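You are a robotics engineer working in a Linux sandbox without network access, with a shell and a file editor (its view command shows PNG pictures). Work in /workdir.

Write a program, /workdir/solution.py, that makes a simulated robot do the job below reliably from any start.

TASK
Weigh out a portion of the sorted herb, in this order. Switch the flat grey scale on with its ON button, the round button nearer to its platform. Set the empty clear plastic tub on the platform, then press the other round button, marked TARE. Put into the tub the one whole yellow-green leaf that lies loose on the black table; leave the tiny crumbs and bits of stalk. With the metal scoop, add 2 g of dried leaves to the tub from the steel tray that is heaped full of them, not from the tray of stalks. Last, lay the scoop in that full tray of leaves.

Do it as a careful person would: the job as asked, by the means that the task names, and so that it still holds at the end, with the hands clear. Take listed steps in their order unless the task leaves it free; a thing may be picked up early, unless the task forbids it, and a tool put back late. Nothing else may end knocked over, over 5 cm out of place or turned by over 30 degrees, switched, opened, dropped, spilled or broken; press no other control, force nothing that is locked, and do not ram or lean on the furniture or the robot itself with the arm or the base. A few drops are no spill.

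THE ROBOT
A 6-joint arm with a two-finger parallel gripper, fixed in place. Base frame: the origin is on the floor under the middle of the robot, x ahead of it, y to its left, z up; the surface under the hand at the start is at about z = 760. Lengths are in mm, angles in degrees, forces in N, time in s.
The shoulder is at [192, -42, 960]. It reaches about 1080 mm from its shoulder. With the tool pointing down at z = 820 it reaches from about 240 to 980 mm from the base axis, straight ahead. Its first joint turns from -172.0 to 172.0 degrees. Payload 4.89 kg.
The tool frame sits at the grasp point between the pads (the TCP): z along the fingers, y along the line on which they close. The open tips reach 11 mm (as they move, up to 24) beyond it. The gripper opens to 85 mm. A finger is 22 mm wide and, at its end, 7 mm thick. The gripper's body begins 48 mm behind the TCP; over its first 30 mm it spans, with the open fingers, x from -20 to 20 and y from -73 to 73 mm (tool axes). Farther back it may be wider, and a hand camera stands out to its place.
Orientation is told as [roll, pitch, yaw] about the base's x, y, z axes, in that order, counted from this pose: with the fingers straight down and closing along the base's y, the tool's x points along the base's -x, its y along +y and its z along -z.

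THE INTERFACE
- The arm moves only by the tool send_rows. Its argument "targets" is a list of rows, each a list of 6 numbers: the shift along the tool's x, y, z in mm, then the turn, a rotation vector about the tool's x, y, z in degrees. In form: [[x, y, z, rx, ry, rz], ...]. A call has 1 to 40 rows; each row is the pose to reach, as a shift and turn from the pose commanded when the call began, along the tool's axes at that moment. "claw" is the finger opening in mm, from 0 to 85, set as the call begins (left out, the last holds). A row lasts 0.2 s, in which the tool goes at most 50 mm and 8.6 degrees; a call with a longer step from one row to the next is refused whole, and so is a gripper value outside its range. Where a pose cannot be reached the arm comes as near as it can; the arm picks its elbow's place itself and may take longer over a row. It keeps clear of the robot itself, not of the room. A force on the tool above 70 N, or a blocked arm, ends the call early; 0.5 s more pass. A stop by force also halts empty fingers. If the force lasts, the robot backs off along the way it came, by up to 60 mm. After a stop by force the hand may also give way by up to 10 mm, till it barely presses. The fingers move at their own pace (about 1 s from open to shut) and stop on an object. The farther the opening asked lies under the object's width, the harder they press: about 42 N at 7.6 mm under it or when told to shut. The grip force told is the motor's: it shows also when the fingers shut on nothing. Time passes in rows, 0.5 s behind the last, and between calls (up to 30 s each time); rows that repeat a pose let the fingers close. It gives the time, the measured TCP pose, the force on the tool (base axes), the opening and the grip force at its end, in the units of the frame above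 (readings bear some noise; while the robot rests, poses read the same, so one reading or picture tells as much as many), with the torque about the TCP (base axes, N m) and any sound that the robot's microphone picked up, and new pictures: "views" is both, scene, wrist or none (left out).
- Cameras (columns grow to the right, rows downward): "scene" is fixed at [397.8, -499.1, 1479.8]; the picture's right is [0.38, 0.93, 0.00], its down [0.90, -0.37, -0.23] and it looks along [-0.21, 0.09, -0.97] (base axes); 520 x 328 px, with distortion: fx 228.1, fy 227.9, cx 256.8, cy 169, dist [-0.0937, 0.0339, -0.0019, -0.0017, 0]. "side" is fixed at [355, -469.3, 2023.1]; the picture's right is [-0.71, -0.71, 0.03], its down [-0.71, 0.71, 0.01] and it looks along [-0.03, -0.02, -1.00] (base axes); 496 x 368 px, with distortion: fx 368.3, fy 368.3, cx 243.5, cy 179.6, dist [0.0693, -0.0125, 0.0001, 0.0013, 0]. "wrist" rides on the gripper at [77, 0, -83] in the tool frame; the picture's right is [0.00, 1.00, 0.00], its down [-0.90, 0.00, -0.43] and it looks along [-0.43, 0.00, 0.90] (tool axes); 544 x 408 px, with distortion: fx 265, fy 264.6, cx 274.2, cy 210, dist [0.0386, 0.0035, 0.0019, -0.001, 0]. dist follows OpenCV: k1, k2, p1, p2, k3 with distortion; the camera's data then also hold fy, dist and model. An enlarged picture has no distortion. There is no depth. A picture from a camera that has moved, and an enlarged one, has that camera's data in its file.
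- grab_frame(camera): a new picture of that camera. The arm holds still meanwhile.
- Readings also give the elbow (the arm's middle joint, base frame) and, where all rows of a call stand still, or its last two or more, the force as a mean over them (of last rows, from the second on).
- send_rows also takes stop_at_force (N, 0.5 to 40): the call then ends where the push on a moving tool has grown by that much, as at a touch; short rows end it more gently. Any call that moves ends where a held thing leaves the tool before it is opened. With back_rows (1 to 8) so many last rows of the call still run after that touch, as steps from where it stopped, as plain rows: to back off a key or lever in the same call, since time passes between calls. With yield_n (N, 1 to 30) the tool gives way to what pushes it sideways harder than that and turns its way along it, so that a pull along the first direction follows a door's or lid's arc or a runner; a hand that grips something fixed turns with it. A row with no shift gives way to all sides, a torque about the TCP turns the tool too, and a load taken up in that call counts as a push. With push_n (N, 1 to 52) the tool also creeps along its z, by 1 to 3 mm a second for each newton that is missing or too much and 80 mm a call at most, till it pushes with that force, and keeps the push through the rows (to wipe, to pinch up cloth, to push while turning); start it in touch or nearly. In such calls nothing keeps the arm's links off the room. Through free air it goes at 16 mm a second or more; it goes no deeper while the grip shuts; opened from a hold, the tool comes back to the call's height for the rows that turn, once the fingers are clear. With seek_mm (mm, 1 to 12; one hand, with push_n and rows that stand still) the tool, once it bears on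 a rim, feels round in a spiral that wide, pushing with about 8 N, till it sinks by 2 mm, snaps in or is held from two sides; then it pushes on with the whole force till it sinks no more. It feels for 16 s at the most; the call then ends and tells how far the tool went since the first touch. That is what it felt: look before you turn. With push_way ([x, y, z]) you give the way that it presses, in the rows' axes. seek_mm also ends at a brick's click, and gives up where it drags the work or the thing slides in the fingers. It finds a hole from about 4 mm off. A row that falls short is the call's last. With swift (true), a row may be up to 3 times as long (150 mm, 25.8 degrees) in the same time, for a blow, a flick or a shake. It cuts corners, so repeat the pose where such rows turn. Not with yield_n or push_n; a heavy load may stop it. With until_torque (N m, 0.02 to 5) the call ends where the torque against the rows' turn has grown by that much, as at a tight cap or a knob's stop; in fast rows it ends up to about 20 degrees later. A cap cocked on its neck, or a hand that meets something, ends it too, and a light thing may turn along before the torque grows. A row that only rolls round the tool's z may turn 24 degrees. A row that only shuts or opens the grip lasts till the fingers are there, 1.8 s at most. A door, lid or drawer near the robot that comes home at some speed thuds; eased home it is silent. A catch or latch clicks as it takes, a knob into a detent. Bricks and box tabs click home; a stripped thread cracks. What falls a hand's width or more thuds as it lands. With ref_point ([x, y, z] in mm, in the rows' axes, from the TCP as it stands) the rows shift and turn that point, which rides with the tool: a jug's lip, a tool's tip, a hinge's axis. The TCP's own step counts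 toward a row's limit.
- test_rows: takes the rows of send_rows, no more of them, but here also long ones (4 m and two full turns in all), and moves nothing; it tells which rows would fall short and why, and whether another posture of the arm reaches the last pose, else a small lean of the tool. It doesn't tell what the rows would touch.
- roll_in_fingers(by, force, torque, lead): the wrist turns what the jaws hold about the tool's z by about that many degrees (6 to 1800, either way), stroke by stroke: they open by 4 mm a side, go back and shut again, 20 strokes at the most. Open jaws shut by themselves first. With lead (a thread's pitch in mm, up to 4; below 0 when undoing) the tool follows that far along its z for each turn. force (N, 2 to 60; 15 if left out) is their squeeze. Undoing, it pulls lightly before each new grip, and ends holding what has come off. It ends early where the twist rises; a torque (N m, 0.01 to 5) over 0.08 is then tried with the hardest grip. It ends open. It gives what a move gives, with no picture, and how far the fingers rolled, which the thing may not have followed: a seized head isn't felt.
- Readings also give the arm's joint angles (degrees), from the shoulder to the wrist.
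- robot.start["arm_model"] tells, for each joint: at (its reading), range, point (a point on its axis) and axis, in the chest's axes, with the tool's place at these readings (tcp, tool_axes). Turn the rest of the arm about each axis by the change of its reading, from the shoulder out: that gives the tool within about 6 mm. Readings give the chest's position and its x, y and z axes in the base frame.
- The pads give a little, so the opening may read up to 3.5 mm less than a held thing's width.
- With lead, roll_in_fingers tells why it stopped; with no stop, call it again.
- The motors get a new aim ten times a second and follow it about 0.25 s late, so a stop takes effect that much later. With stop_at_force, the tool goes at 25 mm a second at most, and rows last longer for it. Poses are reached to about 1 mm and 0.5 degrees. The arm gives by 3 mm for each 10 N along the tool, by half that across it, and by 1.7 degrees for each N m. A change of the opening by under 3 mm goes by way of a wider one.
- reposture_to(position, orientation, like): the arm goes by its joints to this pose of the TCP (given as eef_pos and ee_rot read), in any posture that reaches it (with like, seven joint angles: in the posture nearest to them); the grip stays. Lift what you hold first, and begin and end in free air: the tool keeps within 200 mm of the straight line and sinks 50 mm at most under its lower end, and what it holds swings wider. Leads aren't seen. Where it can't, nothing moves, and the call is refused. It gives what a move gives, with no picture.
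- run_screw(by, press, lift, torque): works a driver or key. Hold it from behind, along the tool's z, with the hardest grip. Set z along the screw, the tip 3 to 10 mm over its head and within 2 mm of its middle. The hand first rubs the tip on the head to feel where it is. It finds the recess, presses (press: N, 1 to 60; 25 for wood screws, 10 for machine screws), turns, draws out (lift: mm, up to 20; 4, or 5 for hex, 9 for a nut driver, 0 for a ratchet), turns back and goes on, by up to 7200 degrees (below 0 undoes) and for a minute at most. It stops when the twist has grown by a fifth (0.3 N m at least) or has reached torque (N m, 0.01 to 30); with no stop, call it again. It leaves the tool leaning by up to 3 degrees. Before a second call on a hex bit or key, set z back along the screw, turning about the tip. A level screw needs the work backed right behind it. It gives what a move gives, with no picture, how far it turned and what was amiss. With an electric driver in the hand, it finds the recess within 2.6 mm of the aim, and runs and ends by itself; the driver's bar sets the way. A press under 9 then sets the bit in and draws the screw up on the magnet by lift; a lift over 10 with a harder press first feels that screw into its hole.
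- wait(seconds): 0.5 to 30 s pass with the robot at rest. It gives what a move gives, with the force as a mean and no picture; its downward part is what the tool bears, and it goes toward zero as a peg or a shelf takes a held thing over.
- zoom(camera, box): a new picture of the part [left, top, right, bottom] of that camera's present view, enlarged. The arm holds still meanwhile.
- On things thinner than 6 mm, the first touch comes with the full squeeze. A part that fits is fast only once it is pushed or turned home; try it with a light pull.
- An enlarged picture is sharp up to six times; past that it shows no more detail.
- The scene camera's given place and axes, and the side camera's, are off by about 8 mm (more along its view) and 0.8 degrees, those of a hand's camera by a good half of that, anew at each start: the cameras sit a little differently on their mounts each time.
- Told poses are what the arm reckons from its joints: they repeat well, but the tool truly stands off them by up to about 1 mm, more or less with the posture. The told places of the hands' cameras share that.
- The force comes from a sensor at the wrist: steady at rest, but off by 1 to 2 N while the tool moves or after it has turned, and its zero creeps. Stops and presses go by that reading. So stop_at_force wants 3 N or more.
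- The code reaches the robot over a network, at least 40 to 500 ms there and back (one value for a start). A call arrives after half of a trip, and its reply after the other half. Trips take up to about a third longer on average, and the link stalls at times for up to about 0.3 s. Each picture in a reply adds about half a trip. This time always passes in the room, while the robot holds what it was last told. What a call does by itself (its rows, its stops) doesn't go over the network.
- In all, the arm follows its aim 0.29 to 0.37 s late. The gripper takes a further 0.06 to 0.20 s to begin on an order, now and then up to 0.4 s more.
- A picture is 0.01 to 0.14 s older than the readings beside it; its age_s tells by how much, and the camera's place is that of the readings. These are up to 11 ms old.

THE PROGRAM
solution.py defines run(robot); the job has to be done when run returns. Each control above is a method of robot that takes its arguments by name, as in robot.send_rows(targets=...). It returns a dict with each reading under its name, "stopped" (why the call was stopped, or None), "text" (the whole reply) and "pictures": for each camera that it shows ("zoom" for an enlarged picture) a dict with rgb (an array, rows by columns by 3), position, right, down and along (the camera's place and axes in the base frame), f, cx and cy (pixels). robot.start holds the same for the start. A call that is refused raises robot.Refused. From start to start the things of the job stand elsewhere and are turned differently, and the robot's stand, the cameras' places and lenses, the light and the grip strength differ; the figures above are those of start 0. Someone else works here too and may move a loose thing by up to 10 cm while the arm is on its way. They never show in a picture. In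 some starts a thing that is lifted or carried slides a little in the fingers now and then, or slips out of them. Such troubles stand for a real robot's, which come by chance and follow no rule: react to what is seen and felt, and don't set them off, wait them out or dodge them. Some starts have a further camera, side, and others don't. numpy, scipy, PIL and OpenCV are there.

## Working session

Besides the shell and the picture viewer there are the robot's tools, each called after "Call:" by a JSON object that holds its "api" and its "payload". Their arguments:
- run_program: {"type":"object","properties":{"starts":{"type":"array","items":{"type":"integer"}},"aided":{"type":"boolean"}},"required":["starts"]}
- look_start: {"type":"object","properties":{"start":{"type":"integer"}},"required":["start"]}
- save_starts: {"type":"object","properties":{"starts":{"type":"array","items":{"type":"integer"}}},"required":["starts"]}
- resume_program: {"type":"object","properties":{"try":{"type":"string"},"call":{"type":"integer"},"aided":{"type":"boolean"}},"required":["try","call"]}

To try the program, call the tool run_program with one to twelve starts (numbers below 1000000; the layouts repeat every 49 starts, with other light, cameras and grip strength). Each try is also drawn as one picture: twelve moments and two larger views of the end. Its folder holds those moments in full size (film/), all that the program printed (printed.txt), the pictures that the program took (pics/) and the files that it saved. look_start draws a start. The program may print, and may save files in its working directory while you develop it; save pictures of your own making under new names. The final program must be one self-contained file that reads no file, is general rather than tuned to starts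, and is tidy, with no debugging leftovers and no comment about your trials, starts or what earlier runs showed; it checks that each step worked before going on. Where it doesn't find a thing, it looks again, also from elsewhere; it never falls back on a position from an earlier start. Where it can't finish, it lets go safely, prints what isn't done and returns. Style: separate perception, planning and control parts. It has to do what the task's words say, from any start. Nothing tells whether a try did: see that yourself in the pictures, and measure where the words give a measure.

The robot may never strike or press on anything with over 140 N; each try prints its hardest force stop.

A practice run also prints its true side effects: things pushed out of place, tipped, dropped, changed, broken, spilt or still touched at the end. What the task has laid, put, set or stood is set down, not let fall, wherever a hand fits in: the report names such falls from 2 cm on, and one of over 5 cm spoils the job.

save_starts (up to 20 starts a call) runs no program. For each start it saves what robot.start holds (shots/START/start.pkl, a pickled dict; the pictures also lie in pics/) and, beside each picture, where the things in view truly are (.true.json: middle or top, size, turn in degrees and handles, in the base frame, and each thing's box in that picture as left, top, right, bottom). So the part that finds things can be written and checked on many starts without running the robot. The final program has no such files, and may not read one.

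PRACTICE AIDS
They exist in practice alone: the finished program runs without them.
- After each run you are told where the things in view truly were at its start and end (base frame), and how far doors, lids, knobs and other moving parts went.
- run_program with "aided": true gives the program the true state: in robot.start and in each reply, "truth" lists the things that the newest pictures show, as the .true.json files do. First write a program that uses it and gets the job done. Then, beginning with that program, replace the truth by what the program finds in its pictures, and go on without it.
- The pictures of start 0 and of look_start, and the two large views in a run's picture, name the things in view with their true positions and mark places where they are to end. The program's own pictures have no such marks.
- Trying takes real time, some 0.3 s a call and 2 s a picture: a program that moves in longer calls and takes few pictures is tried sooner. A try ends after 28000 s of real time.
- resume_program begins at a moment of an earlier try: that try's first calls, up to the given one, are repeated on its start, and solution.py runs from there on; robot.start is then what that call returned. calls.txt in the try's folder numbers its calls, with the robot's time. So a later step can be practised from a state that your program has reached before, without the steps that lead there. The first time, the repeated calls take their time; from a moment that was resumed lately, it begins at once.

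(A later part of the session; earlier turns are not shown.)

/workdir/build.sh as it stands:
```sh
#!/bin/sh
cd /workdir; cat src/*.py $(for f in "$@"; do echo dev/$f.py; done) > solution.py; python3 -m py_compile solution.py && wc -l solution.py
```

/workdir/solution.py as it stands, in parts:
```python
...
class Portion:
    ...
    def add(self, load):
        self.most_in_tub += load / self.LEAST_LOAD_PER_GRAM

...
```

Call:
{"api": "run_program", "payload": {"starts": [55,69,65,26,35,56,61,64,67,72,73,74], "aided": true}}

```text
start 55: the program ran to its end; ended at 423 s after 214 calls; force stops 0; side effects: none; picture: runs/053_start55/film.png
truly, at the start (base frame, mm): scale power button middle [190.0, -635.0, 777.0], slid to -0.0 (shut 0.0, open 2.0); weighing tub middle [21.0, -816.0, 782.0], turned -133.0 degrees; scale platform top [270.0, -694.0, 781.0], turned -135.0 degrees; scale tare button middle [175.0, -620.0, 777.0], slid to -0.0 (shut 0.0, open 2.0); stemmed leaf middle [538.0, -423.0, 763.0], turned 20.0 degrees; tea scoop middle [380.0, -390.0, 777.0], turned 73.0 degrees; herb tray middle [661.0, -670.0, 782.0], turned -135.0 degrees; herb tray top [661.0, -670.0, 763.0], turned -135.0 degrees; filter bag pack middle [-212.0, -1061.0, 773.0]; small screw lid middle [85.0, -990.0, 767.0], turned -135.0 degrees
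truly, at the end (base frame, mm): scale power button middle [190.0, -635.0, 777.0], slid to -0.0 (shut 0.0, open 2.0); weighing tub middle [269.0, -694.0, 803.0], turned -45.0 degrees; scale platform top [270.0, -694.0, 781.0], turned -135.0 degrees; scale tare button middle [175.0, -620.0, 777.0], slid to -0.0 (shut 0.0, open 2.0); stemmed leaf middle [250.0, -711.0, 787.0], turned 21.0 degrees; tea scoop middle [647.0, -659.0, 791.0], turned 163.0 degrees; herb tray middle [661.0, -669.0, 782.0], turned -135.0 degrees; herb tray top [661.0, -669.0, 763.0], turned -135.0 degrees; kitchen scale middle [248.0, -672.0, 770.0], turned -135.0 degrees; leaf crumb middle [297.0, -834.0, 761.0], turned -125.0 degrees; stalk end middle [389.0, -675.0, 761.0], turned 15.0 degrees; small screw lid middle [85.0, -990.0, 767.0], turned -135.0 degrees; stalk tray middle [517.0, -849.0, 782.0], turned -135.0 degrees; open packing jar middle [78.0, -1089.0, 812.0], turned -120.0 degrees; syrup pump middle [264.0, -1154.0, 924.0], slid to -0.0 (shut 0.0, open 13.0)
truly, parts that move: scale power button slides from 0 (shut) to 2 (open) mm: -0 at the start, -0 to 1.2 on the way, -0 at the end; scale tare button slides from 0 (shut) to 2 (open) mm: -0 at the start, -0 to 1.2 on the way, -0 at the end; syrup pump slides from 0 (shut) to 13 (open) mm: -0 at the start, -0 to -0 on the way, -0 at the end
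Done: the leaf and 2 g of dried leaves are in the tub, and the scoop lies in the tray.
G G 44 1134 -72 =0 64 1047 -409 =2 445 611 530 690 -198 =2 250 area 3093

start 69: the program ran to its end; ended at 439 s after 245 calls; force stops 0; side effects: none; picture: runs/053_start69/film.png
truly, at the start (base frame, mm): scale power button middle [534.0, -315.0, 777.0], slid to -0.0 (shut 0.0, open 2.0); weighing tub middle [536.0, -638.0, 782.0], turned -39.0 degrees; scale platform top [631.0, -300.0, 781.0], turned -90.0 degrees; scale tare button middle [512.0, -315.0, 777.0], slid to -0.0 (shut 0.0, open 2.0); stemmed leaf middle [642.0, -12.0, 763.0], turned -29.0 degrees; tea scoop middle [560.0, 201.0, 777.0], turned -44.0 degrees; herb tray middle [891.0, -6.0, 782.0], turned -90.0 degrees; herb tray top [891.0, -6.0, 763.0], turned -90.0 degrees; stalk end middle [689.0, -8.0, 761.0], turned -55.0 degrees; stalk end middle [702.0, -202.0, 761.0], turned 60.0 degrees; leaf jar middle [838.0, 241.0, 886.0], turned -78.0 degrees; kitchen scale middle [600.0, -300.0, 770.0], turned -90.0 degrees
truly, at the end (base frame, mm): scale power button middle [534.0, -315.0, 777.0], slid to -0.0 (shut 0.0, open 2.0); weighing tub middle [632.0, -300.0, 803.0], turned 0.0 degrees; scale platform top [631.0, -300.0, 781.0], turned -90.0 degrees; scale tare button middle [512.0, -315.0, 777.0], slid to -0.0 (shut 0.0, open 2.0); stemmed leaf middle [631.0, -323.0, 787.0], turned -29.0 degrees; tea scoop middle [874.0, -6.0, 792.0], turned -152.0 degrees; herb tray middle [891.0, -6.0, 782.0], turned -90.0 degrees; herb tray top [891.0, -6.0, 763.0], turned -90.0 degrees; kitchen scale middle [600.0, -300.0, 770.0], turned -90.0 degrees; leaf crumb middle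 [750.0, -380.0, 761.0], turned -80.0 degrees; stalk end middle [702.0, -202.0, 761.0], turned 60.0 degrees; small screw lid middle [710.0, -640.0, 767.0], turned -90.0 degrees; stalk tray middle [916.0, -235.0, 782.0], turned -90.0 degrees; open packing jar middle [775.0, -715.0, 812.0], turned -75.0 degrees; syrup pump middle [953.0, -630.0, 924.0], slid to -0.0 (shut 0.0, open 13.0)
truly, parts that move: scale power button slides from 0 (shut) to 2 (open) mm: -0 at the start, -0 to 1.2 on the way, -0 at the end; scale tare button slides from 0 (shut) to 2 (open) mm: -0 at the start, -0 to 1.3 on the way, -0 at the end; syrup pump slides from 0 (shut) to 13 (open) mm: -0 at the start, -0 to -0 on the way, -0 at the end
Done: the leaf and 2 g of dried leaves are in the tub, and the scoop lies in the tray.
G G G 65 1043 -133 =0 86 1419 -40 =2 ~1.4 128 area 3288

start 65: the program ran to its end; ended at 895 s after 345 calls; force stops 0; side effects: stalk end was pushed out of place; picture: runs/053_start65/film.png
truly, at the start (base frame, mm): scale power button middle [483.0, -215.0, 777.0], slid to -0.0 (shut 0.0, open 2.0); weighing tub middle [443.0, -550.0, 782.0], turned 159.0 degrees; scale platform top [581.0, -200.0, 781.0], turned -90.0 degrees; scale tare button middle [462.0, -215.0, 777.0], slid to -0.0 (shut 0.0, open 2.0); stemmed leaf middle [606.0, -37.0, 763.0], turned -14.0 degrees; tea scoop middle [455.0, 93.0, 777.0], turned 130.0 degrees; herb tray middle [841.0, 94.0, 782.0], turned -90.0 degrees; herb tray top [841.0, 94.0, 763.0], turned -90.0 degrees; kitchen scale middle [550.0, -200.0, 770.0], turned -90.0 degrees
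truly, at the end (base frame, mm): scale power button middle [483.0, -215.0, 777.0], slid to -0.0 (shut 0.0, open 2.0); weighing tub middle [582.0, -202.0, 803.0], turned -180.0 degrees; scale platform top [581.0, -200.0, 781.0], turned -90.0 degrees; scale tare button middle [462.0, -215.0, 777.0], slid to -0.0 (shut 0.0, open 2.0); stemmed leaf middle [581.0, -223.0, 787.0], turned -14.0 degrees; tea scoop middle [821.0, 90.0, 787.0], turned -150.0 degrees; herb tray middle [851.0, 93.0, 782.0], turned -91.0 degrees; herb tray top [851.0, 93.0, 763.0], turned -91.0 degrees; kitchen scale middle [550.0, -200.0, 770.0], turned -90.0 degrees; leaf crumb middle [700.0, -280.0, 761.0], turned -80.0 degrees; stalk end middle [652.0, -102.0, 761.0], turned 60.0 degrees; small screw lid middle [660.0, -540.0, 767.0], turned -90.0 degrees; stalk tray middle [866.0, -136.0, 782.0], turned -90.0 degrees; open packing jar middle [725.0, -615.0, 812.0], turned -75.0 degrees; syrup pump middle [903.0, -530.0, 924.0], slid to -0.0 (shut 0.0, open 13.0)
truly, parts that move: scale power button slides from 0 (shut) to 2 (open) mm: -0 at the start, -0 to 1.3 on the way, -0 at the end; scale tare button slides from 0 (shut) to 2 (open) mm: -0 at the start, -0 to 1.2 on the way, -0 at the end; syrup pump slides from 0 (shut) to 13 (open) mm: -0 at the start, -0 to -0 on the way, -0 at the end
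Done: the leaf and 2 g of dried leaves are in the tub, and the scoop lies in the tray.
G G 88 1223 -478 =0 585 1647 -767 =0 807 997 24 1055 1838 114 252 1 696 -563 =0 522 462 21 1114 ~1.1 ~1.3 -968 =0 ~1.1 820 G G G 250 369 863 -643 =2 672 820 974 -287 =2 302 area 3329

start 26: the program ran to its end; ended at 475 s after 227 calls; force stops 0; side effects: none; picture: runs/053_start26/film.png
truly, at the start (base frame, mm): scale power button middle [226.0, -529.0, 777.0], slid to -0.0 (shut 0.0, open 2.0); weighing tub middle [33.0, -650.0, 782.0], turned 175.0 degrees; scale platform top [305.0, -588.0, 781.0], turned -135.0 degrees; scale tare button middle [210.0, -514.0, 777.0], slid to -0.0 (shut 0.0, open 2.0); stemmed leaf middle [348.0, -469.0, 763.0], turned 124.0 degrees; tea scoop middle [424.0, -297.0, 777.0], turned -47.0 degrees; herb tray middle [697.0, -563.0, 782.0], turned -135.0 degrees; herb tray top [697.0, -563.0, 763.0], turned -135.0 degrees
truly, at the end (base frame, mm): scale power button middle [226.0, -529.0, 777.0], slid to -0.0 (shut 0.0, open 2.0); weighing tub middle [304.0, -586.0, 803.0], turned 138.0 degrees; scale platform top [305.0, -588.0, 781.0], turned -135.0 degrees; scale tare button middle [210.0, -514.0, 777.0], slid to -0.0 (shut 0.0, open 2.0); stemmed leaf middle [293.0, -611.0, 786.0], turned 131.0 degrees; tea scoop middle [685.0, -548.0, 791.0], turned 163.0 degrees; herb tray middle [697.0, -563.0, 782.0], turned -135.0 degrees; herb tray top [697.0, -563.0, 763.0], turned -135.0 degrees; kitchen scale middle [283.0, -566.0, 770.0], turned -135.0 degrees; leaf crumb middle [332.0, -728.0, 761.0], turned -125.0 degrees; stalk end middle [425.0, -569.0, 761.0], turned 15.0 degrees; small screw lid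 middle [120.0, -884.0, 767.0], turned -135.0 degrees; stalk tray middle [552.0, -743.0, 782.0], turned -135.0 degrees
truly, parts that move: scale power button slides from 0 (shut) to 2 (open) mm: -0 at the start, -0 to 1.3 on the way, -0 at the end; scale tare button slides from 0 (shut) to 2 (open) mm: -0 at the start, -0 to 1.2 on the way, -0 at the end
Done: the leaf and 2 g of dried leaves are in the tub, and the scoop lies in the tray.
G 46 466 -14 =0 29 622 -332 =2 315 1096 -706 =3 G 467 area 4036

start 35: the program ran to its end; ended at 488 s after 240 calls; force stops 0; side effects: none; picture: runs/053_start35/film.png
truly, at the start (base frame, mm): scale power button middle [584.0, -315.0, 777.0], slid to -0.0 (shut 0.0, open 2.0); weighing tub middle [533.0, -573.0, 782.0], turned 60.0 degrees; scale platform top [681.0, -300.0, 781.0], turned -90.0 degrees; scale tare button middle [562.0, -315.0, 777.0], slid to -0.0 (shut 0.0, open 2.0); stemmed leaf middle [705.0, -177.0, 763.0], turned 18.0 degrees; tea scoop middle [666.0, -28.0, 777.0], turned 71.0 degrees; herb tray middle [941.0, -6.0, 782.0], turned -90.0 degrees; herb tray top [941.0, -6.0, 763.0], turned -90.0 degrees; stalk end middle [739.0, -8.0, 761.0], turned -55.0 degrees; stalk end middle [752.0, -202.0, 761.0], turned 60.0 degrees; kitchen scale middle [650.0, -300.0, 770.0], turned -90.0 degrees; stalk end middle [740.0, 164.0, 761.0], turned 10.0 degrees; leaf jar middle [888.0, 241.0, 886.0], turned -78.0 degrees; stalk tray middle [966.0, -235.0, 782.0], turned -90.0 degrees
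truly, at the end (base frame, mm): scale power button middle [584.0, -315.0, 777.0], slid to -0.0 (shut 0.0, open 2.0); weighing tub middle [681.0, -300.0, 803.0], turned 0.0 degrees; scale platform top [681.0, -300.0, 781.0], turned -90.0 degrees; scale tare button middle [562.0, -315.0, 777.0], slid to -0.0 (shut 0.0, open 2.0); stemmed leaf middle [681.0, -323.0, 787.0], turned 8.0 degrees; tea scoop middle [926.0, -7.0, 790.0], turned -151.0 degrees; herb tray middle [941.0, -6.0, 782.0], turned -90.0 degrees; herb tray top [941.0, -6.0, 763.0], turned -90.0 degrees; kitchen scale middle [650.0, -300.0, 770.0], turned -90.0 degrees; leaf crumb middle [800.0, -380.0, 761.0], turned -80.0 degrees; stalk end middle [752.0, -202.0, 761.0], turned 60.0 degrees; small screw lid middle [760.0, -640.0, 767.0], turned -90.0 degrees; stalk tray middle [966.0, -235.0, 782.0], turned -90.0 degrees; open packing jar middle [825.0, -715.0, 812.0], turned -75.0 degrees; syrup pump middle [1003.0, -630.0, 924.0], slid to -0.0 (shut 0.0, open 13.0)
truly, parts that move: scale power button slides from 0 (shut) to 2 (open) mm: -0 at the start, -0 to 1.2 on the way, -0 at the end; scale tare button slides from 0 (shut) to 2 (open) mm: -0 at the start, -0 to 1.2 on the way, -0 at the end; syrup pump slides from 0 (shut) to 13 (open) mm: -0 at the start, -0 to -0 on the way, -0 at the end
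Done: the leaf and 2 g of dried leaves are in the tub, and the scoop lies in the tray.
G G 46 726 -239 =0 164 355 1823 -943 =0 1052 991 755 959 1113 1762 ~1.2 -1566 =2 ~1.5 1140 ~1.6 1201 ~1.5 1119 area 3127

start 56: the program ran to its end; ended at 387 s after 204 calls; force stops 0; side effects: none; picture: runs/053_start56/film.png
truly, at the start (base frame, mm): scale power button middle [583.0, -265.0, 777.0], slid to -0.0 (shut 0.0, open 2.0); weighing tub middle [524.0, -568.0, 782.0], turned -118.0 degrees; scale platform top [681.0, -250.0, 781.0], turned -90.0 degrees; scale tare button middle [562.0, -265.0, 777.0], slid to -0.0 (shut 0.0, open 2.0); stemmed leaf middle [573.0, -134.0, 763.0], turned -165.0 degrees; tea scoop middle [617.0, 23.0, 777.0], turned 150.0 degrees; herb tray middle [941.0, 44.0, 782.0], turned -90.0 degrees; herb tray top [941.0, 44.0, 763.0], turned -90.0 degrees; kitchen scale middle [650.0, -250.0, 770.0], turned -90.0 degrees
truly, at the end (base frame, mm): scale power button middle [583.0, -265.0, 777.0], slid to -0.0 (shut 0.0, open 2.0); weighing tub middle [682.0, -252.0, 803.0], turned 179.0 degrees; scale platform top [681.0, -250.0, 781.0], turned -90.0 degrees; scale tare button middle [562.0, -265.0, 777.0], slid to -0.0 (shut 0.0, open 2.0); stemmed leaf middle [683.0, -274.0, 787.0], turned -165.0 degrees; tea scoop middle [924.0, 42.0, 793.0], turned -151.0 degrees; herb tray middle [941.0, 44.0, 782.0], turned -90.0 degrees; herb tray top [941.0, 44.0, 763.0], turned -90.0 degrees; kitchen scale middle [650.0, -250.0, 770.0], turned -90.0 degrees; leaf crumb middle [800.0, -330.0, 761.0], turned -80.0 degrees; stalk end middle [752.0, -152.0, 761.0], turned 60.0 degrees; small screw lid middle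 [760.0, -590.0, 767.0], turned -90.0 degrees; stalk tray middle [966.0, -186.0, 782.0], turned -90.0 degrees; open packing jar middle [825.0, -665.0, 812.0], turned -75.0 degrees; syrup pump middle [1003.0, -580.0, 924.0], slid to -0.0 (shut 0.0, open 13.0)
truly, parts that move: scale power button slides from 0 (shut) to 2 (open) mm: -0 at the start, -0 to 1.2 on the way, -0 at the end; scale tare button slides from 0 (shut) to 2 (open) mm: -0 at the start, -0 to 1.3 on the way, -0 at the end; syrup pump slides from 0 (shut) to 13 (open) mm: -0 at the start, -0 to -0 on the way, -0 at the end
Done: the leaf and 2 g of dried leaves are in the tub, and the scoop lies in the tray.
G G 128 1419 -151 =0 271 1198 -167 =2 183 area 3135

start 61: the program ran to its end; ended at 438 s after 192 calls; force stops 0; side effects: none; picture: runs/053_start61/film.png
truly, at the start (base frame, mm): weighing tub middle [476.0, -575.0, 782.0], turned -5.0 degrees; scale platform top [581.0, -250.0, 781.0], turned -90.0 degrees; stemmed leaf middle [541.0, -86.0, 763.0], turned -44.0 degrees; tea scoop middle [404.0, 55.0, 777.0], turned -164.0 degrees; herb tray middle [841.0, 44.0, 782.0], turned -90.0 degrees; herb tray top [841.0, 44.0, 763.0], turned -90.0 degrees
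truly, at the end (base frame, mm): scale power button middle [484.0, -265.0, 777.0], slid to -0.0 (shut 0.0, open 2.0); weighing tub middle [582.0, -251.0, 803.0], turned 0.0 degrees; scale platform top [581.0, -250.0, 781.0], turned -90.0 degrees; scale tare button middle [462.0, -265.0, 777.0], slid to -0.0 (shut 0.0, open 2.0); stemmed leaf middle [582.0, -272.0, 787.0], turned -45.0 degrees; tea scoop middle [822.0, 43.0, 791.0], turned -151.0 degrees; herb tray middle [841.0, 44.0, 782.0], turned -90.0 degrees; herb tray top [841.0, 44.0, 763.0], turned -90.0 degrees; kitchen scale middle [550.0, -250.0, 770.0], turned -90.0 degrees; leaf crumb middle [700.0, -330.0, 761.0], turned -80.0 degrees; stalk end middle [652.0, -152.0, 761.0], turned 60.0 degrees; small screw lid middle [660.0, -590.0, 767.0], turned -90.0 degrees; stalk tray middle [866.0, -185.0, 782.0], turned -90.0 degrees; open packing jar middle [725.0, -665.0, 812.0], turned -75.0 degrees; syrup pump middle [903.0, -580.0, 924.0], slid to -0.0 (shut 0.0, open 13.0)
truly, parts that move: scale power button slides from 0 (shut) to 2 (open) mm: -0 at the start, -0 to 1.3 on the way, -0 at the end; scale tare button slides from 0 (shut) to 2 (open) mm: -0 at the start, -0 to 1.4 on the way, -0 at the end; syrup pump slides from 0 (shut) to 13 (open) mm: -0 at the start, -0 to -0 on the way, -0 at the end
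Done: the leaf and 2 g of dried leaves are in the tub, and the scoop lies in the tray.
G G 101 1117 -1107 =0 1222 1277 1775 -804 =0 961 1122 1350 1686 -463 =2 ~1.1 521 area 2952

start 64: the program ran to its end; ended at 564 s after 267 calls; force stops 0; side effects: none; picture: runs/053_start64/film.png
truly, at the start (base frame, mm): scale power button middle [534.0, -265.0, 777.0], slid to -0.0 (shut 0.0, open 2.0); weighing tub middle [448.0, -638.0, 782.0], turned -26.0 degrees; scale platform top [631.0, -250.0, 781.0], turned -90.0 degrees; scale tare button middle [512.0, -265.0, 777.0], slid to -0.0 (shut 0.0, open 2.0); stemmed leaf middle [668.0, 151.0, 763.0], turned -178.0 degrees; tea scoop middle [460.0, 246.0, 777.0], turned 66.0 degrees; herb tray middle [891.0, 44.0, 782.0], turned -90.0 degrees; herb tray top [891.0, 44.0, 763.0], turned -90.0 degrees; stalk end middle [689.0, 42.0, 761.0], turned -55.0 degrees; stalk end middle [702.0, -152.0, 761.0], turned 60.0 degrees; kitchen scale middle [600.0, -250.0, 770.0], turned -90.0 degrees; leaf jar middle [838.0, 291.0, 886.0], turned -78.0 degrees
truly, at the end (base frame, mm): scale power button middle [534.0, -265.0, 777.0], slid to -0.0 (shut 0.0, open 2.0); weighing tub middle [632.0, -251.0, 803.0], turned 0.0 degrees; scale platform top [631.0, -250.0, 781.0], turned -90.0 degrees; scale tare button middle [512.0, -265.0, 777.0], slid to -0.0 (shut 0.0, open 2.0); stemmed leaf middle [635.0, -274.0, 787.0], turned -177.0 degrees; tea scoop middle [870.0, 42.0, 788.0], turned -153.0 degrees; herb tray middle [891.0, 44.0, 782.0], turned -90.0 degrees; herb tray top [891.0, 44.0, 763.0], turned -90.0 degrees; kitchen scale middle [600.0, -250.0, 770.0], turned -90.0 degrees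; leaf crumb middle [750.0, -330.0, 761.0], turned -80.0 degrees; stalk end middle [702.0, -152.0, 761.0], turned 60.0 degrees; small screw lid middle [710.0, -590.0, 767.0], turned -90.0 degrees; stalk tray middle [916.0, -185.0, 782.0], turned -90.0 degrees; open packing jar middle [775.0, -665.0, 812.0], turned -75.0 degrees; syrup pump middle [953.0, -580.0, 924.0], slid to -0.0 (shut 0.0, open 13.0)
truly, parts that move: scale power button slides from 0 (shut) to 2 (open) mm: -0 at the start, -0 to 1.3 on the way, -0 at the end; scale tare button slides from 0 (shut) to 2 (open) mm: -0 at the start, -0 to 1.3 on the way, -0 at the end; syrup pump slides from 0 (shut) to 13 (open) mm: -0 at the start, -0 to -0 on the way, -0 at the end
Done: the leaf and 2 g of dried leaves are in the tub, and the scoop lies in the tray.
G G 74 1459 -447 =0 539 1286 -859 =0 968 958 1027 1139 1220 1431 ~1.1 ~1.4 -914 =0 ~1.4 925 G 879 860 837 1191 1091 1123 1217 -425 =2 447 area 3508

start 67: the program ran to its end; ended at 394 s after 204 calls; force stops 0; side effects: none; picture: runs/053_start67/film.png
truly, at the start (base frame, mm): scale power button middle [155.0, -529.0, 777.0], slid to -0.0 (shut 0.0, open 2.0); weighing tub middle [-18.0, -659.0, 782.0], turned -97.0 degrees; scale platform top [234.0, -588.0, 781.0], turned -135.0 degrees; scale tare button middle [140.0, -514.0, 777.0], slid to -0.0 (shut 0.0, open 2.0); stemmed leaf middle [481.0, -338.0, 763.0], turned -60.0 degrees; tea scoop middle [593.0, -163.0, 777.0], turned -148.0 degrees; herb tray middle [626.0, -563.0, 782.0], turned -135.0 degrees; herb tray top [626.0, -563.0, 763.0], turned -135.0 degrees; kitchen scale middle [212.0, -566.0, 770.0], turned -135.0 degrees; small screw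 lid middle [50.0, -884.0, 767.0], turned -135.0 degrees
truly, at the end (base frame, mm): scale power button middle [155.0, -529.0, 777.0], slid to -0.0 (shut 0.0, open 2.0); weighing tub middle [233.0, -590.0, 803.0], turned 135.0 degrees; scale platform top [234.0, -588.0, 781.0], turned -135.0 degrees; scale tare button middle [140.0, -514.0, 777.0], slid to -0.0 (shut 0.0, open 2.0); stemmed leaf middle [216.0, -605.0, 787.0], turned -59.0 degrees; tea scoop middle [612.0, -553.0, 793.0], turned 165.0 degrees; herb tray middle [626.0, -563.0, 782.0], turned -135.0 degrees; herb tray top [626.0, -563.0, 763.0], turned -135.0 degrees; kitchen scale middle [212.0, -566.0, 770.0], turned -135.0 degrees; leaf crumb middle [262.0, -728.0, 761.0], turned -125.0 degrees; stalk end middle [354.0, -569.0, 761.0], turned 15.0 degrees; small screw lid middle [50.0, -884.0, 767.0], turned -135.0 degrees; stalk tray middle [481.0, -743.0, 782.0], turned -135.0 degrees; open packing jar middle [43.0, -983.0, 812.0], turned -120.0 degrees; syrup pump middle [228.0, -1048.0, 924.0], slid to -0.0 (shut 0.0, open 13.0)
truly, parts that move: scale power button slides from 0 (shut) to 2 (open) mm: -0 at the start, -0 to 1.3 on the way, -0 at the end; scale tare button slides from 0 (shut) to 2 (open) mm: -0 at the start, -0 to 1.3 on the way, -0 at the end; syrup pump slides from 0 (shut) to 13 (open) mm: -0 at the start, -0 to -0 on the way, -0 at the end
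Done: the leaf and 2 g of dried leaves are in the tub, and the scoop lies in the tray.
G 26 1473 -129 =0 137 1261 494 605 587 910 -28 =2 39 area 2942

start 72: the program ran to its end; ended at 276 s after 162 calls; force stops 0; side effects: none; picture: runs/053_start72/film.png
truly, at the start (base frame, mm): scale power button middle [534.0, -265.0, 777.0], slid to -0.0 (shut 0.0, open 2.0); weighing tub middle [484.0, -543.0, 782.0], turned -173.0 degrees; scale platform top [631.0, -250.0, 781.0], turned -90.0 degrees; scale tare button middle [512.0, -265.0, 777.0], slid to -0.0 (shut 0.0, open 2.0); stemmed leaf middle [555.0, -61.0, 763.0], turned -84.0 degrees; tea scoop middle [552.0, 155.0, 777.0], turned -47.0 degrees; herb tray middle [891.0, 44.0, 782.0], turned -90.0 degrees; herb tray top [891.0, 44.0, 763.0], turned -90.0 degrees; kitchen scale middle [600.0, -250.0, 770.0], turned -90.0 degrees
truly, at the end (base frame, mm): scale power button middle [534.0, -265.0, 777.0], slid to -0.0 (shut 0.0, open 2.0); weighing tub middle [635.0, -250.0, 803.0], turned -180.0 degrees; scale platform top [631.0, -250.0, 781.0], turned -90.0 degrees; scale tare button middle [512.0, -265.0, 777.0], slid to -0.0 (shut 0.0, open 2.0); stemmed leaf middle [637.0, -270.0, 787.0], turned -85.0 degrees; tea scoop middle [871.0, 44.0, 790.0], turned -152.0 degrees; herb tray middle [891.0, 44.0, 782.0], turned -90.0 degrees; herb tray top [891.0, 44.0, 763.0], turned -90.0 degrees; kitchen scale middle [600.0, -250.0, 770.0], turned -90.0 degrees; leaf crumb middle [750.0, -330.0, 761.0], turned -80.0 degrees; stalk end middle [702.0, -152.0, 761.0], turned 60.0 degrees; small screw lid middle [710.0, -590.0, 767.0], turned -90.0 degrees; stalk tray middle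 [916.0, -185.0, 782.0], turned -90.0 degrees; open packing jar middle [775.0, -665.0, 812.0], turned -75.0 degrees; syrup pump middle [953.0, -580.0, 924.0], slid to -0.0 (shut 0.0, open 13.0)
truly, parts that move: scale power button slides from 0 (shut) to 2 (open) mm: -0 at the start, -0 to 1.3 on the way, -0 at the end; scale tare button slides from 0 (shut) to 2 (open) mm: -0 at the start, -0 to 1.2 on the way, -0 at the end; syrup pump slides from 0 (shut) to 13 (open) mm: -0 at the start, -0 to -0 on the way, -0 at the end
Done: the leaf and 2 g of dried leaves are in the tub, and the scoop lies in the tray.
G 35 1100 -153 =0 237 1574 -213 =2 264 area 3075

start 73: the program ran to its end; ended at 620 s after 325 calls; force stops 0; side effects: none; picture: runs/053_start73/film.png
truly, at the start (base frame, mm): weighing tub middle [473.0, -590.0, 782.0], turned 159.0 degrees; scale platform top [631.0, -250.0, 781.0], turned -90.0 degrees; stemmed leaf middle [452.0, -25.0, 763.0], turned 55.0 degrees; tea scoop middle [561.0, 22.0, 777.0], turned 107.0 degrees; herb tray middle [891.0, 44.0, 782.0], turned -90.0 degrees; herb tray top [891.0, 44.0, 763.0], turned -90.0 degrees
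truly, at the end (base frame, mm): scale power button middle [534.0, -265.0, 777.0], slid to -0.0 (shut 0.0, open 2.0); weighing tub middle [633.0, -251.0, 803.0], turned 180.0 degrees; scale platform top [631.0, -250.0, 781.0], turned -90.0 degrees; scale tare button middle [512.0, -265.0, 777.0], slid to -0.0 (shut 0.0, open 2.0); stemmed leaf middle [637.0, -278.0, 787.0], turned 46.0 degrees; tea scoop middle [874.0, 45.0, 789.0], turned -152.0 degrees; herb tray middle [891.0, 44.0, 782.0], turned -90.0 degrees; herb tray top [891.0, 44.0, 763.0], turned -90.0 degrees; kitchen scale middle [600.0, -250.0, 770.0], turned -90.0 degrees; leaf crumb middle [750.0, -330.0, 761.0], turned -80.0 degrees; stalk end middle [702.0, -152.0, 761.0], turned 60.0 degrees; small screw lid middle [710.0, -590.0, 767.0], turned -90.0 degrees; stalk tray middle [916.0, -185.0, 782.0], turned -90.0 degrees; open packing jar middle [775.0, -665.0, 812.0], turned -75.0 degrees; syrup pump middle [953.0, -580.0, 924.0], slid to -0.0 (shut 0.0, open 13.0)
truly, parts that move: scale power button slides from 0 (shut) to 2 (open) mm: -0 at the start, -0 to 1.3 on the way, -0 at the end; scale tare button slides from 0 (shut) to 2 (open) mm: -0 at the start, -0 to 1.2 on the way, -0 at the end; syrup pump slides from 0 (shut) to 13 (open) mm: -0 at the start, -0 to -0 on the way, -0 at the end
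Done: the leaf and 2 g of dried leaves are in the tub, and the scoop lies in the tray.
G G G 35 995 -789 =0 910 58 1465 -754 =0 791 674 1063 1559 -1274 =0 1236 1257 1999 -1049 =3 G G 880 area 4390

start 74: the program ran to its end; ended at 382 s after 168 calls; force stops 0; side effects: none; picture: runs/053_start74/film.png
truly, at the start (base frame, mm): scale power button middle [484.0, -265.0, 777.0], slid to -0.0 (shut 0.0, open 2.0); weighing tub middle [428.0, -567.0, 782.0], turned -51.0 degrees; scale platform top [581.0, -250.0, 781.0], turned -90.0 degrees; scale tare button middle [462.0, -265.0, 777.0], slid to -0.0 (shut 0.0, open 2.0); stemmed leaf middle [544.0, 157.0, 763.0], turned -142.0 degrees; tea scoop middle [488.0, -33.0, 777.0], turned -87.0 degrees; herb tray middle [841.0, 44.0, 782.0], turned -90.0 degrees; herb tray top [841.0, 44.0, 763.0], turned -90.0 degrees; stalk end middle [639.0, 42.0, 761.0], turned -55.0 degrees; stalk end middle [652.0, -152.0, 761.0], turned 60.0 degrees; kitchen scale middle [550.0, -250.0, 770.0], turned -90.0 degrees; stalk end middle [640.0, 214.0, 761.0], turned 10.0 degrees
truly, at the end (base frame, mm): scale power button middle [484.0, -265.0, 777.0], slid to -0.0 (shut 0.0, open 2.0); weighing tub middle [582.0, -250.0, 803.0], turned 0.0 degrees; scale platform top [581.0, -250.0, 781.0], turned -90.0 degrees; scale tare button middle [462.0, -265.0, 777.0], slid to -0.0 (shut 0.0, open 2.0); stemmed leaf middle [585.0, -271.0, 787.0], turned -140.0 degrees; tea scoop middle [820.0, 43.0, 789.0], turned -152.0 degrees; herb tray middle [841.0, 44.0, 782.0], turned -90.0 degrees; herb tray top [841.0, 44.0, 763.0], turned -90.0 degrees; kitchen scale middle [550.0, -250.0, 770.0], turned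 -90.0 degrees; leaf crumb middle [700.0, -330.0, 761.0], turned -80.0 degrees; stalk end middle [652.0, -152.0, 761.0], turned 60.0 degrees; small screw lid middle [660.0, -590.0, 767.0], turned -90.0 degrees; stalk tray middle [866.0, -185.0, 782.0], turned -90.0 degrees; open packing jar middle [725.0, -665.0, 812.0], turned -75.0 degrees; syrup pump middle [903.0, -580.0, 924.0], slid to -0.0 (shut 0.0, open 13.0)
truly, parts that move: scale power button slides from 0 (shut) to 2 (open) mm: -0 at the start, -0 to 1.3 on the way, -0 at the end; scale tare button slides from 0 (shut) to 2 (open) mm: -0 at the start, -0 to 1.2 on the way, -0 at the end; syrup pump slides from 0 (shut) to 13 (open) mm: -0 at the start, -0 to -0 on the way, -0 at the end
Done: the leaf and 2 g of dried leaves are in the tub, and the scoop lies in the tray.
G 8 1300 -711 =0 776 1731 -638 =2 634 797 783 836 646 816 area 3557
```

```bash
cd /workdir && grep -n -E "MISHAP|draw_leaf|> (add_|take_|let_go|lay_|seek)|find_leaf|stop:|heard|truth|T:" runs/053_start65/log.txt | sed -n 1,110p | cut -c1-170; cat dev/aid2.py
```

```text
3:20s #12 > seek_trays
10:   stop: stopped in row 10: the force on the tool changed by as much as was asked; the commanded po [483.9, -216.3, 801.3] [0.8, -0.5, 1.3]
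11:    ['heard: click']
15:41s #24 > seek tub
25:   stop: stopped in row 14: the force on the tool changed by as much as was asked; the commanded po [511.6, -201.2, 825.5] [0.0, 0.4, 1.0]
27:80s #39 > seek tub
35:   stop: stopped in row 10: the force on the tool changed by as much as was asked; the commanded po [463.0, -215.8, 801.5] [0.1, -0.3, 1.8]
36:    ['heard: click']
39:101s #51 > add_leaf
40:101s #51 > seek scoop
42:113s #57 > seek leaf
43:118s #59 p28   find_leaf = None
44:122s #61 p29   find_leaf = P(607,-36,0 y-14 p-0 r-0 s0.81)
45:125s #63 p30   find_leaf = P(608,-37,0 y-14 p-0 r-0 s0.96)
48:131s #66 p31   find_leaf = P(608,-37,0 y-14 p-0 r-0 s0.98)
49:135s #67 p32   find_leaf = P(607,-37,0 y-14 p-0 r-0 s1.00)
50:138s #68 p33   find_leaf = P(608,-37,0 y-14 p-0 r-0 s0.95)
52:   stop: stopped in row 5: the force on the tool changed by as much as was asked; the commanded pos [608.2, -37.6, 782.2] [0.2, 0.1, 0.6]
54:   stop: stopped in row 5: the force on the tool changed by as much as was asked; the commanded pos [583.2, -224.1, 809.2] [0.1, -0.4, 0.1]
57:156s #76 > seek tub
60:164s #82 > add_herb
62:164s #82 > seek scoop
72:   stop: stopped in row 21: the held thing left the tool; the commanded pose is now the measured on [498.8, 95.4, 819.2] [1.4, -5.0, -3.2]
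73:MISHAP what the fingers held slipped out of them
74:195s #94 > let_go
187:570s #214 > let_go
188:   stop: stopped in row 10: the force on the tool changed by as much as was asked; the commanded po [532.3, 83.0, 795.2] [0.1, 0.3, -1.1]
190:583s #218 > seek scoop
200:   stop: stopped in row 16: the held thing left the tool; the commanded pose is now the measured on [746.1, 45.0, 879.2] [-0.2, 0.2, 0.2]
201:MISHAP what the fingers held slipped out of them
203:613s #229 > let_go
210:646s #249 > let_go
213:652s #250 > seek tub
219:659s #255 > seek scoop
227:686s #265 > let_go
228:   stop: stopped in row 7: the force on the tool changed by as much as was asked; the commanded pos [538.0, 60.2, 804.2] [-0.5, 0.6, -1.2]
230:696s #269 > seek scoop
279:834s #313 > lay_scoop
284:   stop: stopped in row 8: the force on the tool changed by as much as was asked; the commanded pos [818.4, 91.0, 805.2] [0.0, 0.2, 0.2]
291:880s #337 > seek tub


import pickle, time
LOG=open('log.txt','w')
def log(*a):
    LOG.write(' '.join(str(np.round(x,2).tolist()) if isinstance(x,(np.ndarray,float)) else str(x) for x in a)+'\n'); LOG.flush()
def _short(x):
    if isinstance(x,Place): return f'P({x.x:.0f},{x.y:.0f},{x.z-760:.0f} y{x.yaw:.0f} p{x.pitch:.0f} r{x.roll:.0f} s{x.score:.2f})'
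    if isinstance(x,Pose): return f'Pose{x.position.round(1).tolist()}{Rotation.from_matrix(x.axes).as_euler("xyz",degrees=True).round(1).tolist()}'
    if isinstance(x,(list,tuple)): return '['+','.join(_short(y) for y in x[:4])+']'
    if isinstance(x,Grasp): return f'Grasp({_short(x.pose)} c{x.cost:.0f})'
    if isinstance(x,np.ndarray): return str(x.round(1).tolist())[:80]
    if isinstance(x,float): return f'{x:.2f}'
    return str(x)[:60] if not isinstance(x,View) else 'view'
class Spy:
    now=0; n=0; npic=0
    def __init__(s,robot): s.r=robot; s.start=robot.start; s.Refused=robot.Refused
    def __getattr__(s,k):
        def f(**kw):
            Spy.n+=1
            try: r=getattr(s.r,k)(**kw)
            except s.Refused as e: log('   refused',k,str(e)[:150]); raise
            Spy.now=r.get('time_s',Spy.now); Spy.npic+=bool(r.get('pictures'))
            if k=='send_rows' and 'out of reach' in r['text']: log('   REACH',r['text'][max(0,r['text'].index('out of reach')-60):][:200].replace('\n',' '),r['joint angles'])
            if k=='test_rows' and 'would fall' in r['text']: log('     no:',r['text'][r['text'].index('would fall'):][:110].replace('\n',' '))
            if r.get('stopped'): log('   stop:',r['stopped'][:90],r['eef_pos'],r['wrist_force'])
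            if 'heard' in r.get('text',''): log('   ',[l for l in r['text'].splitlines() if l.startswith('heard')])
            return r
        return f
def _traced(name,f,enter=False):
    def g(*a,**k):
        if enter: log(f'{Spy.now:.0f}s #{Spy.n} > {name}',*[x for x in a if isinstance(x,str)])
        try: r=f(*a,**k)
        except Exception as e: log(f'{Spy.now:.0f}s #{Spy.n} {name} raised',repr(e)); raise
        if not enter or r is not None: log(f'{Spy.now:.0f}s #{Spy.n} p{Spy.npic}   {name} =',_short(r))
        return r
    return g
for _n in ('calibrate','find_tub','find_fallen_scoop','find_leaf','find_trays','read_display','scoop_in_hand','has_moved','load_area'):
    globals()[_n]=_traced(_n,globals()[_n])
for _c,_ns in ((Job,'survey switch_on place_tub tare add_leaf add_herb lay_scoop check_portion let_go close_in press load_scoop pour weigh take_back turn_scoop_over draw_leaf_out'),(Bench,'seek seek_trays study_scoop check_scale follow_scoop')):
    for _n in _ns.split():
        if hasattr(_c,_n): setattr(_c,_n,_traced(_n,getattr(_c,_n),_n not in ('check_scale','follow_scoop')))
Arm.grip=_traced('grip',Arm.grip)
_mi=Mishap.__init__
def _m(s,*a): _mi(s,*a); log('MISHAP',*a)
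Mishap.__init__=_m
REC=[]
_vinit=View.__init__
def _vi(s,picture,tool=None,opening=85.0,mount=np.zeros(6)):
    _vinit(s,picture,tool,opening,mount); s.args=({k:v for k,v in picture.items() if k!='rgb'},tool and tuple(tool),opening,mount)
View.__init__=_vi
def keep(tag,v,**k):
    k={n:(('Place',vars(x)) if isinstance(x,Place) else ('Pose',tuple(x)) if isinstance(x,Pose) else x) for n,x in k.items()}
    REC.append(dict(tag=tag,png=cv2.imencode('.png',v.rgb[...,::-1])[1].tobytes(),args=v.args,**k))
    pickle.dump(REC,open('rec.pkl','wb'))
```

View /workdir/runs/053_start65/film.png

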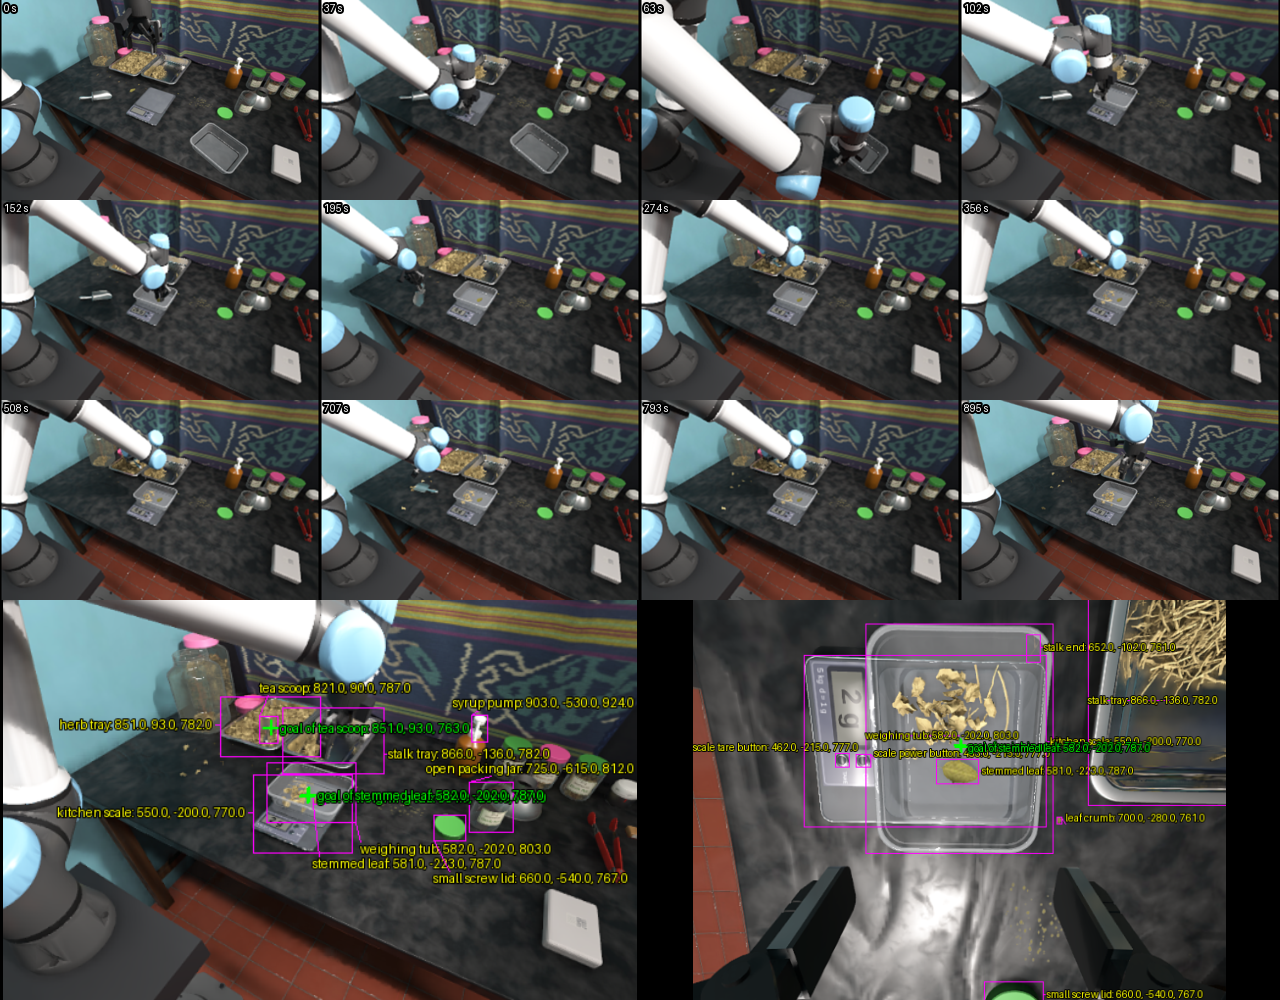

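```bash
cd /workdir && sed -n 62,80p runs/053_start65/log.txt | cut -c1-190; echo ...; sed -n 180,240p runs/053_start65/log.txt | cut -c1-190
```

```text
164s #82 > seek scoop
169s #84 p37   seek = P(445,107,28 y309 p0 r11 s0.72)
169s #84 > close_in scoop
     no: would fall short: row 10, 11, 12, 13 (row 10: joint 6 at its end (1 is at the shoulder); short by 11.0 mm and 
     no: would fall short: row 6, 7, 8, 9, 10, 11, 12, 13 (row 6: joint 6 at its end (1 is at the shoulder); short by 4
178s #89 p38   follow_scoop = P(444,105,28 y311 p0 r11 s0.72)
182s #90 p39   follow_scoop = P(444,106,28 y310 p0 r14 s0.73)
185s #91 p40   follow_scoop = P(444,106,28 y310 p0 r13 s0.74)
185s #91 p40   close_in = [Grasp(Pose[458.5, 86.4, 794.4][-168.8, 0.0, -50.0] c160),P(444,106,28 y310 p0 r13 s0.74)]
188s #92 p40   grip = 59.20
   stop: stopped in row 21: the held thing left the tool; the commanded pose is now the measured on [498.8, 95.4, 819.2] [1.4, -5.0, -3.2]
MISHAP what the fingers held slipped out of them
195s #94 > let_go
197s #95 p41   grip = 30.00
199s #96 > study_scoop
210s #105 p47   find_fallen_scoop = P(503,98,29 y213 p-0 r13 s0.70)
226s #114 p53   find_fallen_scoop = P(503,98,27 y213 p0 r11 s0.72)
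226s #114 p53   study_scoop = P(503,98,27 y213 p0 r11 s0.72)
226s #114 > close_in scoop
...
563s #212 p103   read_display = 0
563s #212 p103   pour = 0
563s #212 > load_scoop
570s #214 p105   scoop_in_hand = Pose[-6.6, -0.5, 1.2][-177.0, -31.2, -0.9]
SEAT 1.15 roll 3 lean 31 yaw -1 x 5 z 4 | true centre [ 35.  -1. -15.] handle [-15.   0. -24.] slope 10 tilt 13
570s #214 p105   load_area = 820.09
570s #214 p105   has_moved = False
570s #214 > let_go
   stop: stopped in row 10: the force on the tool changed by as much as was asked; the commanded po [532.3, 83.0, 795.2] [0.1, 0.3, -1.1]
581s #217 p105   grip = 73.30
583s #218 > seek scoop
587s #220 p106   seek = P(537,77,28 y92 p0 r11 s0.61)
587s #220 > close_in scoop
596s #223 p107   follow_scoop = P(538,77,28 y92 p0 r9 s0.62)
600s #224 p108   follow_scoop = P(538,77,28 y92 p0 r9 s0.60)
603s #225 p109   follow_scoop = P(537,77,28 y91 p0 r12 s0.67)
603s #225 p109   close_in = [Grasp(Pose[536.7, 98.0, 789.7][-165.7, -41.1, 81.7] c0),P(537,77,28 y91 p0 r12 s0.67)]
605s #226 p109   grip = 59.60
608s #228 p110   scoop_in_hand = Pose[-10.0, -0.7, -14.5][179.6, -48.4, 0.2]
SEAT 0.49 roll -0 lean 48 yaw 0 x 17 z -2 | true centre [ 17.  -0. -13.] handle [-34.   2. -11.] slope -2 tilt 0
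   stop: stopped in row 16: the held thing left the tool; the commanded pose is now the measured on [746.1, 45.0, 879.2] [-0.2, 0.2, 0.2]
MISHAP what the fingers held slipped out of them
613s #229 load_scoop raised Mishap('what the fingers held slipped out of them')
613s #229 > let_go
615s #230 p111   grip = 30.00
617s #231 > weigh
617s #231 > study_scoop
629s #240 p117   find_fallen_scoop = P(639,66,27 y73 p-3 r5 s0.54)
646s #249 p123   find_fallen_scoop = P(640,68,27 y73 p0 r11 s0.66)
646s #249 p123   study_scoop = P(640,68,27 y73 p0 r11 s0.66)
646s #249 > let_go
652s #250 p123   grip = 84.80
652s #250 > place_tub
652s #250 > seek tub
655s #252 p124   find_tub = P(582,-202,21 y1 p0 r0 s0.71)
655s #252 p124   seek = P(582,-202,21 y1 p0 r0 s0.71)
659s #255 p126   read_display = 0
659s #255 p126   weigh = 0
659s #255 > load_scoop
659s #255 > seek scoop
664s #257 p127   seek = P(639,67,28 y73 p0 r14 s0.60)
664s #257 > close_in scoop
672s #260 p128   follow_scoop = P(639,67,28 y73 p0 r11 s0.69)
676s #261 p129   follow_scoop = P(639,67,28 y73 p0 r11 s0.73)
679s #262 p130   follow_scoop = P(639,68,28 y73 p0 r11 s0.73)
679s #262 p130   close_in = [Grasp(Pose[631.5, 54.1, 789.7][160.0, 0.0, 73.2] c250),P(639,68,28 y73 p0 r11 s0.73)]
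682s #263 p130   grip = 17.60
686s #265 > let_go
   stop: stopped in row 7: the force on the tool changed by as much as was asked; the commanded pos [538.0, 60.2, 804.2] [-0.5, 0.6, -1.2]
694s #268 p131   grip = 31.50
696s #269 > seek scoop
700s #271 p132   seek = P(531,75,28 y96 p0 r-11 s0.58)
700s #271 > close_in scoop
707s #274 p133   follow_scoop = P(531,74,28 y95 p0 r-13 s0.68)
711s #275 p134   follow_scoop = P(531,75,28 y95 p0 r-12 s0.69)
714s #276 p135   follow_scoop = P(531,75,28 y96 p0 r-14 s0.74)
714s #276 p135   close_in = [Grasp(Pose[528.7, 95.6, 790.0][164.7, -41.0, 105.8] c0),P(531,75,28 y96 p0 r-14 s0.74)]
717s #277 p135   grip = 59.60
720s #279 p136   scoop_in_hand = Pose[-16.4, -0.6, -12.1][179.2, -42.0, 1.1]
SEAT 0.23 roll -1 lean 42 yaw 1 x 20 z 2 | true centre [ 18.  -1. -13.] handle [-33.   2. -11.] slope -3 tilt 25
726s #281 p138   scoop_in_hand = Pose[-16.2, -1.0, -12.2][176.9, -42.0, 0.3]
```

```bash
cd /workdir && ./build.sh && awk 'length>120{print FILENAME":"FNR": "length}' src/*.py; cat > /tmp/unused.py <<'EOF'
import ast,re
src=open('/workdir/solution.py').read(); t=ast.parse(src)
names=set()
for n in ast.walk(t):
    if isinstance(n,(ast.FunctionDef,ast.ClassDef)): names.add(n.name)
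    if isinstance(n,(ast.Import,ast.ImportFrom)): names|={a.asname or a.name for a in n.names}
    if isinstance(n,ast.Name) and isinstance(n.ctx,ast.Store): names.add(n.id)
    if isinstance(n,ast.Attribute) and isinstance(n.ctx,ast.Store): names.add(n.attr)
print([n for n in names if len(re.findall(r'\b'+n+r'\b',src))<2])
for f in ast.walk(t):
    if isinstance(f,ast.FunctionDef):
        used={n.id for n in ast.walk(f) if isinstance(n,ast.Name) and isinstance(n.ctx,ast.Load)}
        st={n.id for n in ast.walk(f) if isinstance(n,ast.Name) and isinstance(n.ctx,ast.Store)}|{a.arg for a in f.args.args}
        u=st-used-{'_','self','cls'}
        if u: print(f.name,u)
EOF
python3 /tmp/unused.py; grep -n -E "#|open\(|print\(|truth" solution.py | grep -v "====\|----\|\.\.\." 
```

```text
1959 solution.py
['__matmul__', '__add__']
17:# Geometry
118:# Perception: cameras and outline matching
392:# Perception: the things of the job
395:# The scale's frame: origin on the table under the middle of the platform, x away from the display.
405:# The tub's frame has y along its length, a tray's frame has x along its length.
414:# The scoop's frame: origin in the middle of the back plate's top edge, x toward the lip, z out of the bowl.
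663:DIGITS = [cv2.resize(np.float32([[".+#".index(dot) for dot in row] for row in DIGIT_ROWS.split()[digit::10]]),
697:# Planning
1093:# A scoop that tilts in the fingers sinks at its back and keeps its lip in place, so digs go by the grip as taken.
1153:# Control
1327:# The job
1953:            print(f"Stopped: {trouble}. Not done: {'; '.join(name for name, _ in job.steps[number:])}.")
1957:                print(f"The hand could not be taken clear: {further}.")
1959:    print("Done: the leaf and 2 g of dried leaves are in the tub, and the scoop lies in the tray.")
```

```bash
cd /workdir && rm -rf dev/src_053 && cp -r src dev/src_053 && cp solution.py dev/solution_final1.py && md5sum solution.py
```

```text
6b43703a2e360cd001f21fb8a49f7ac1  solution.py
```

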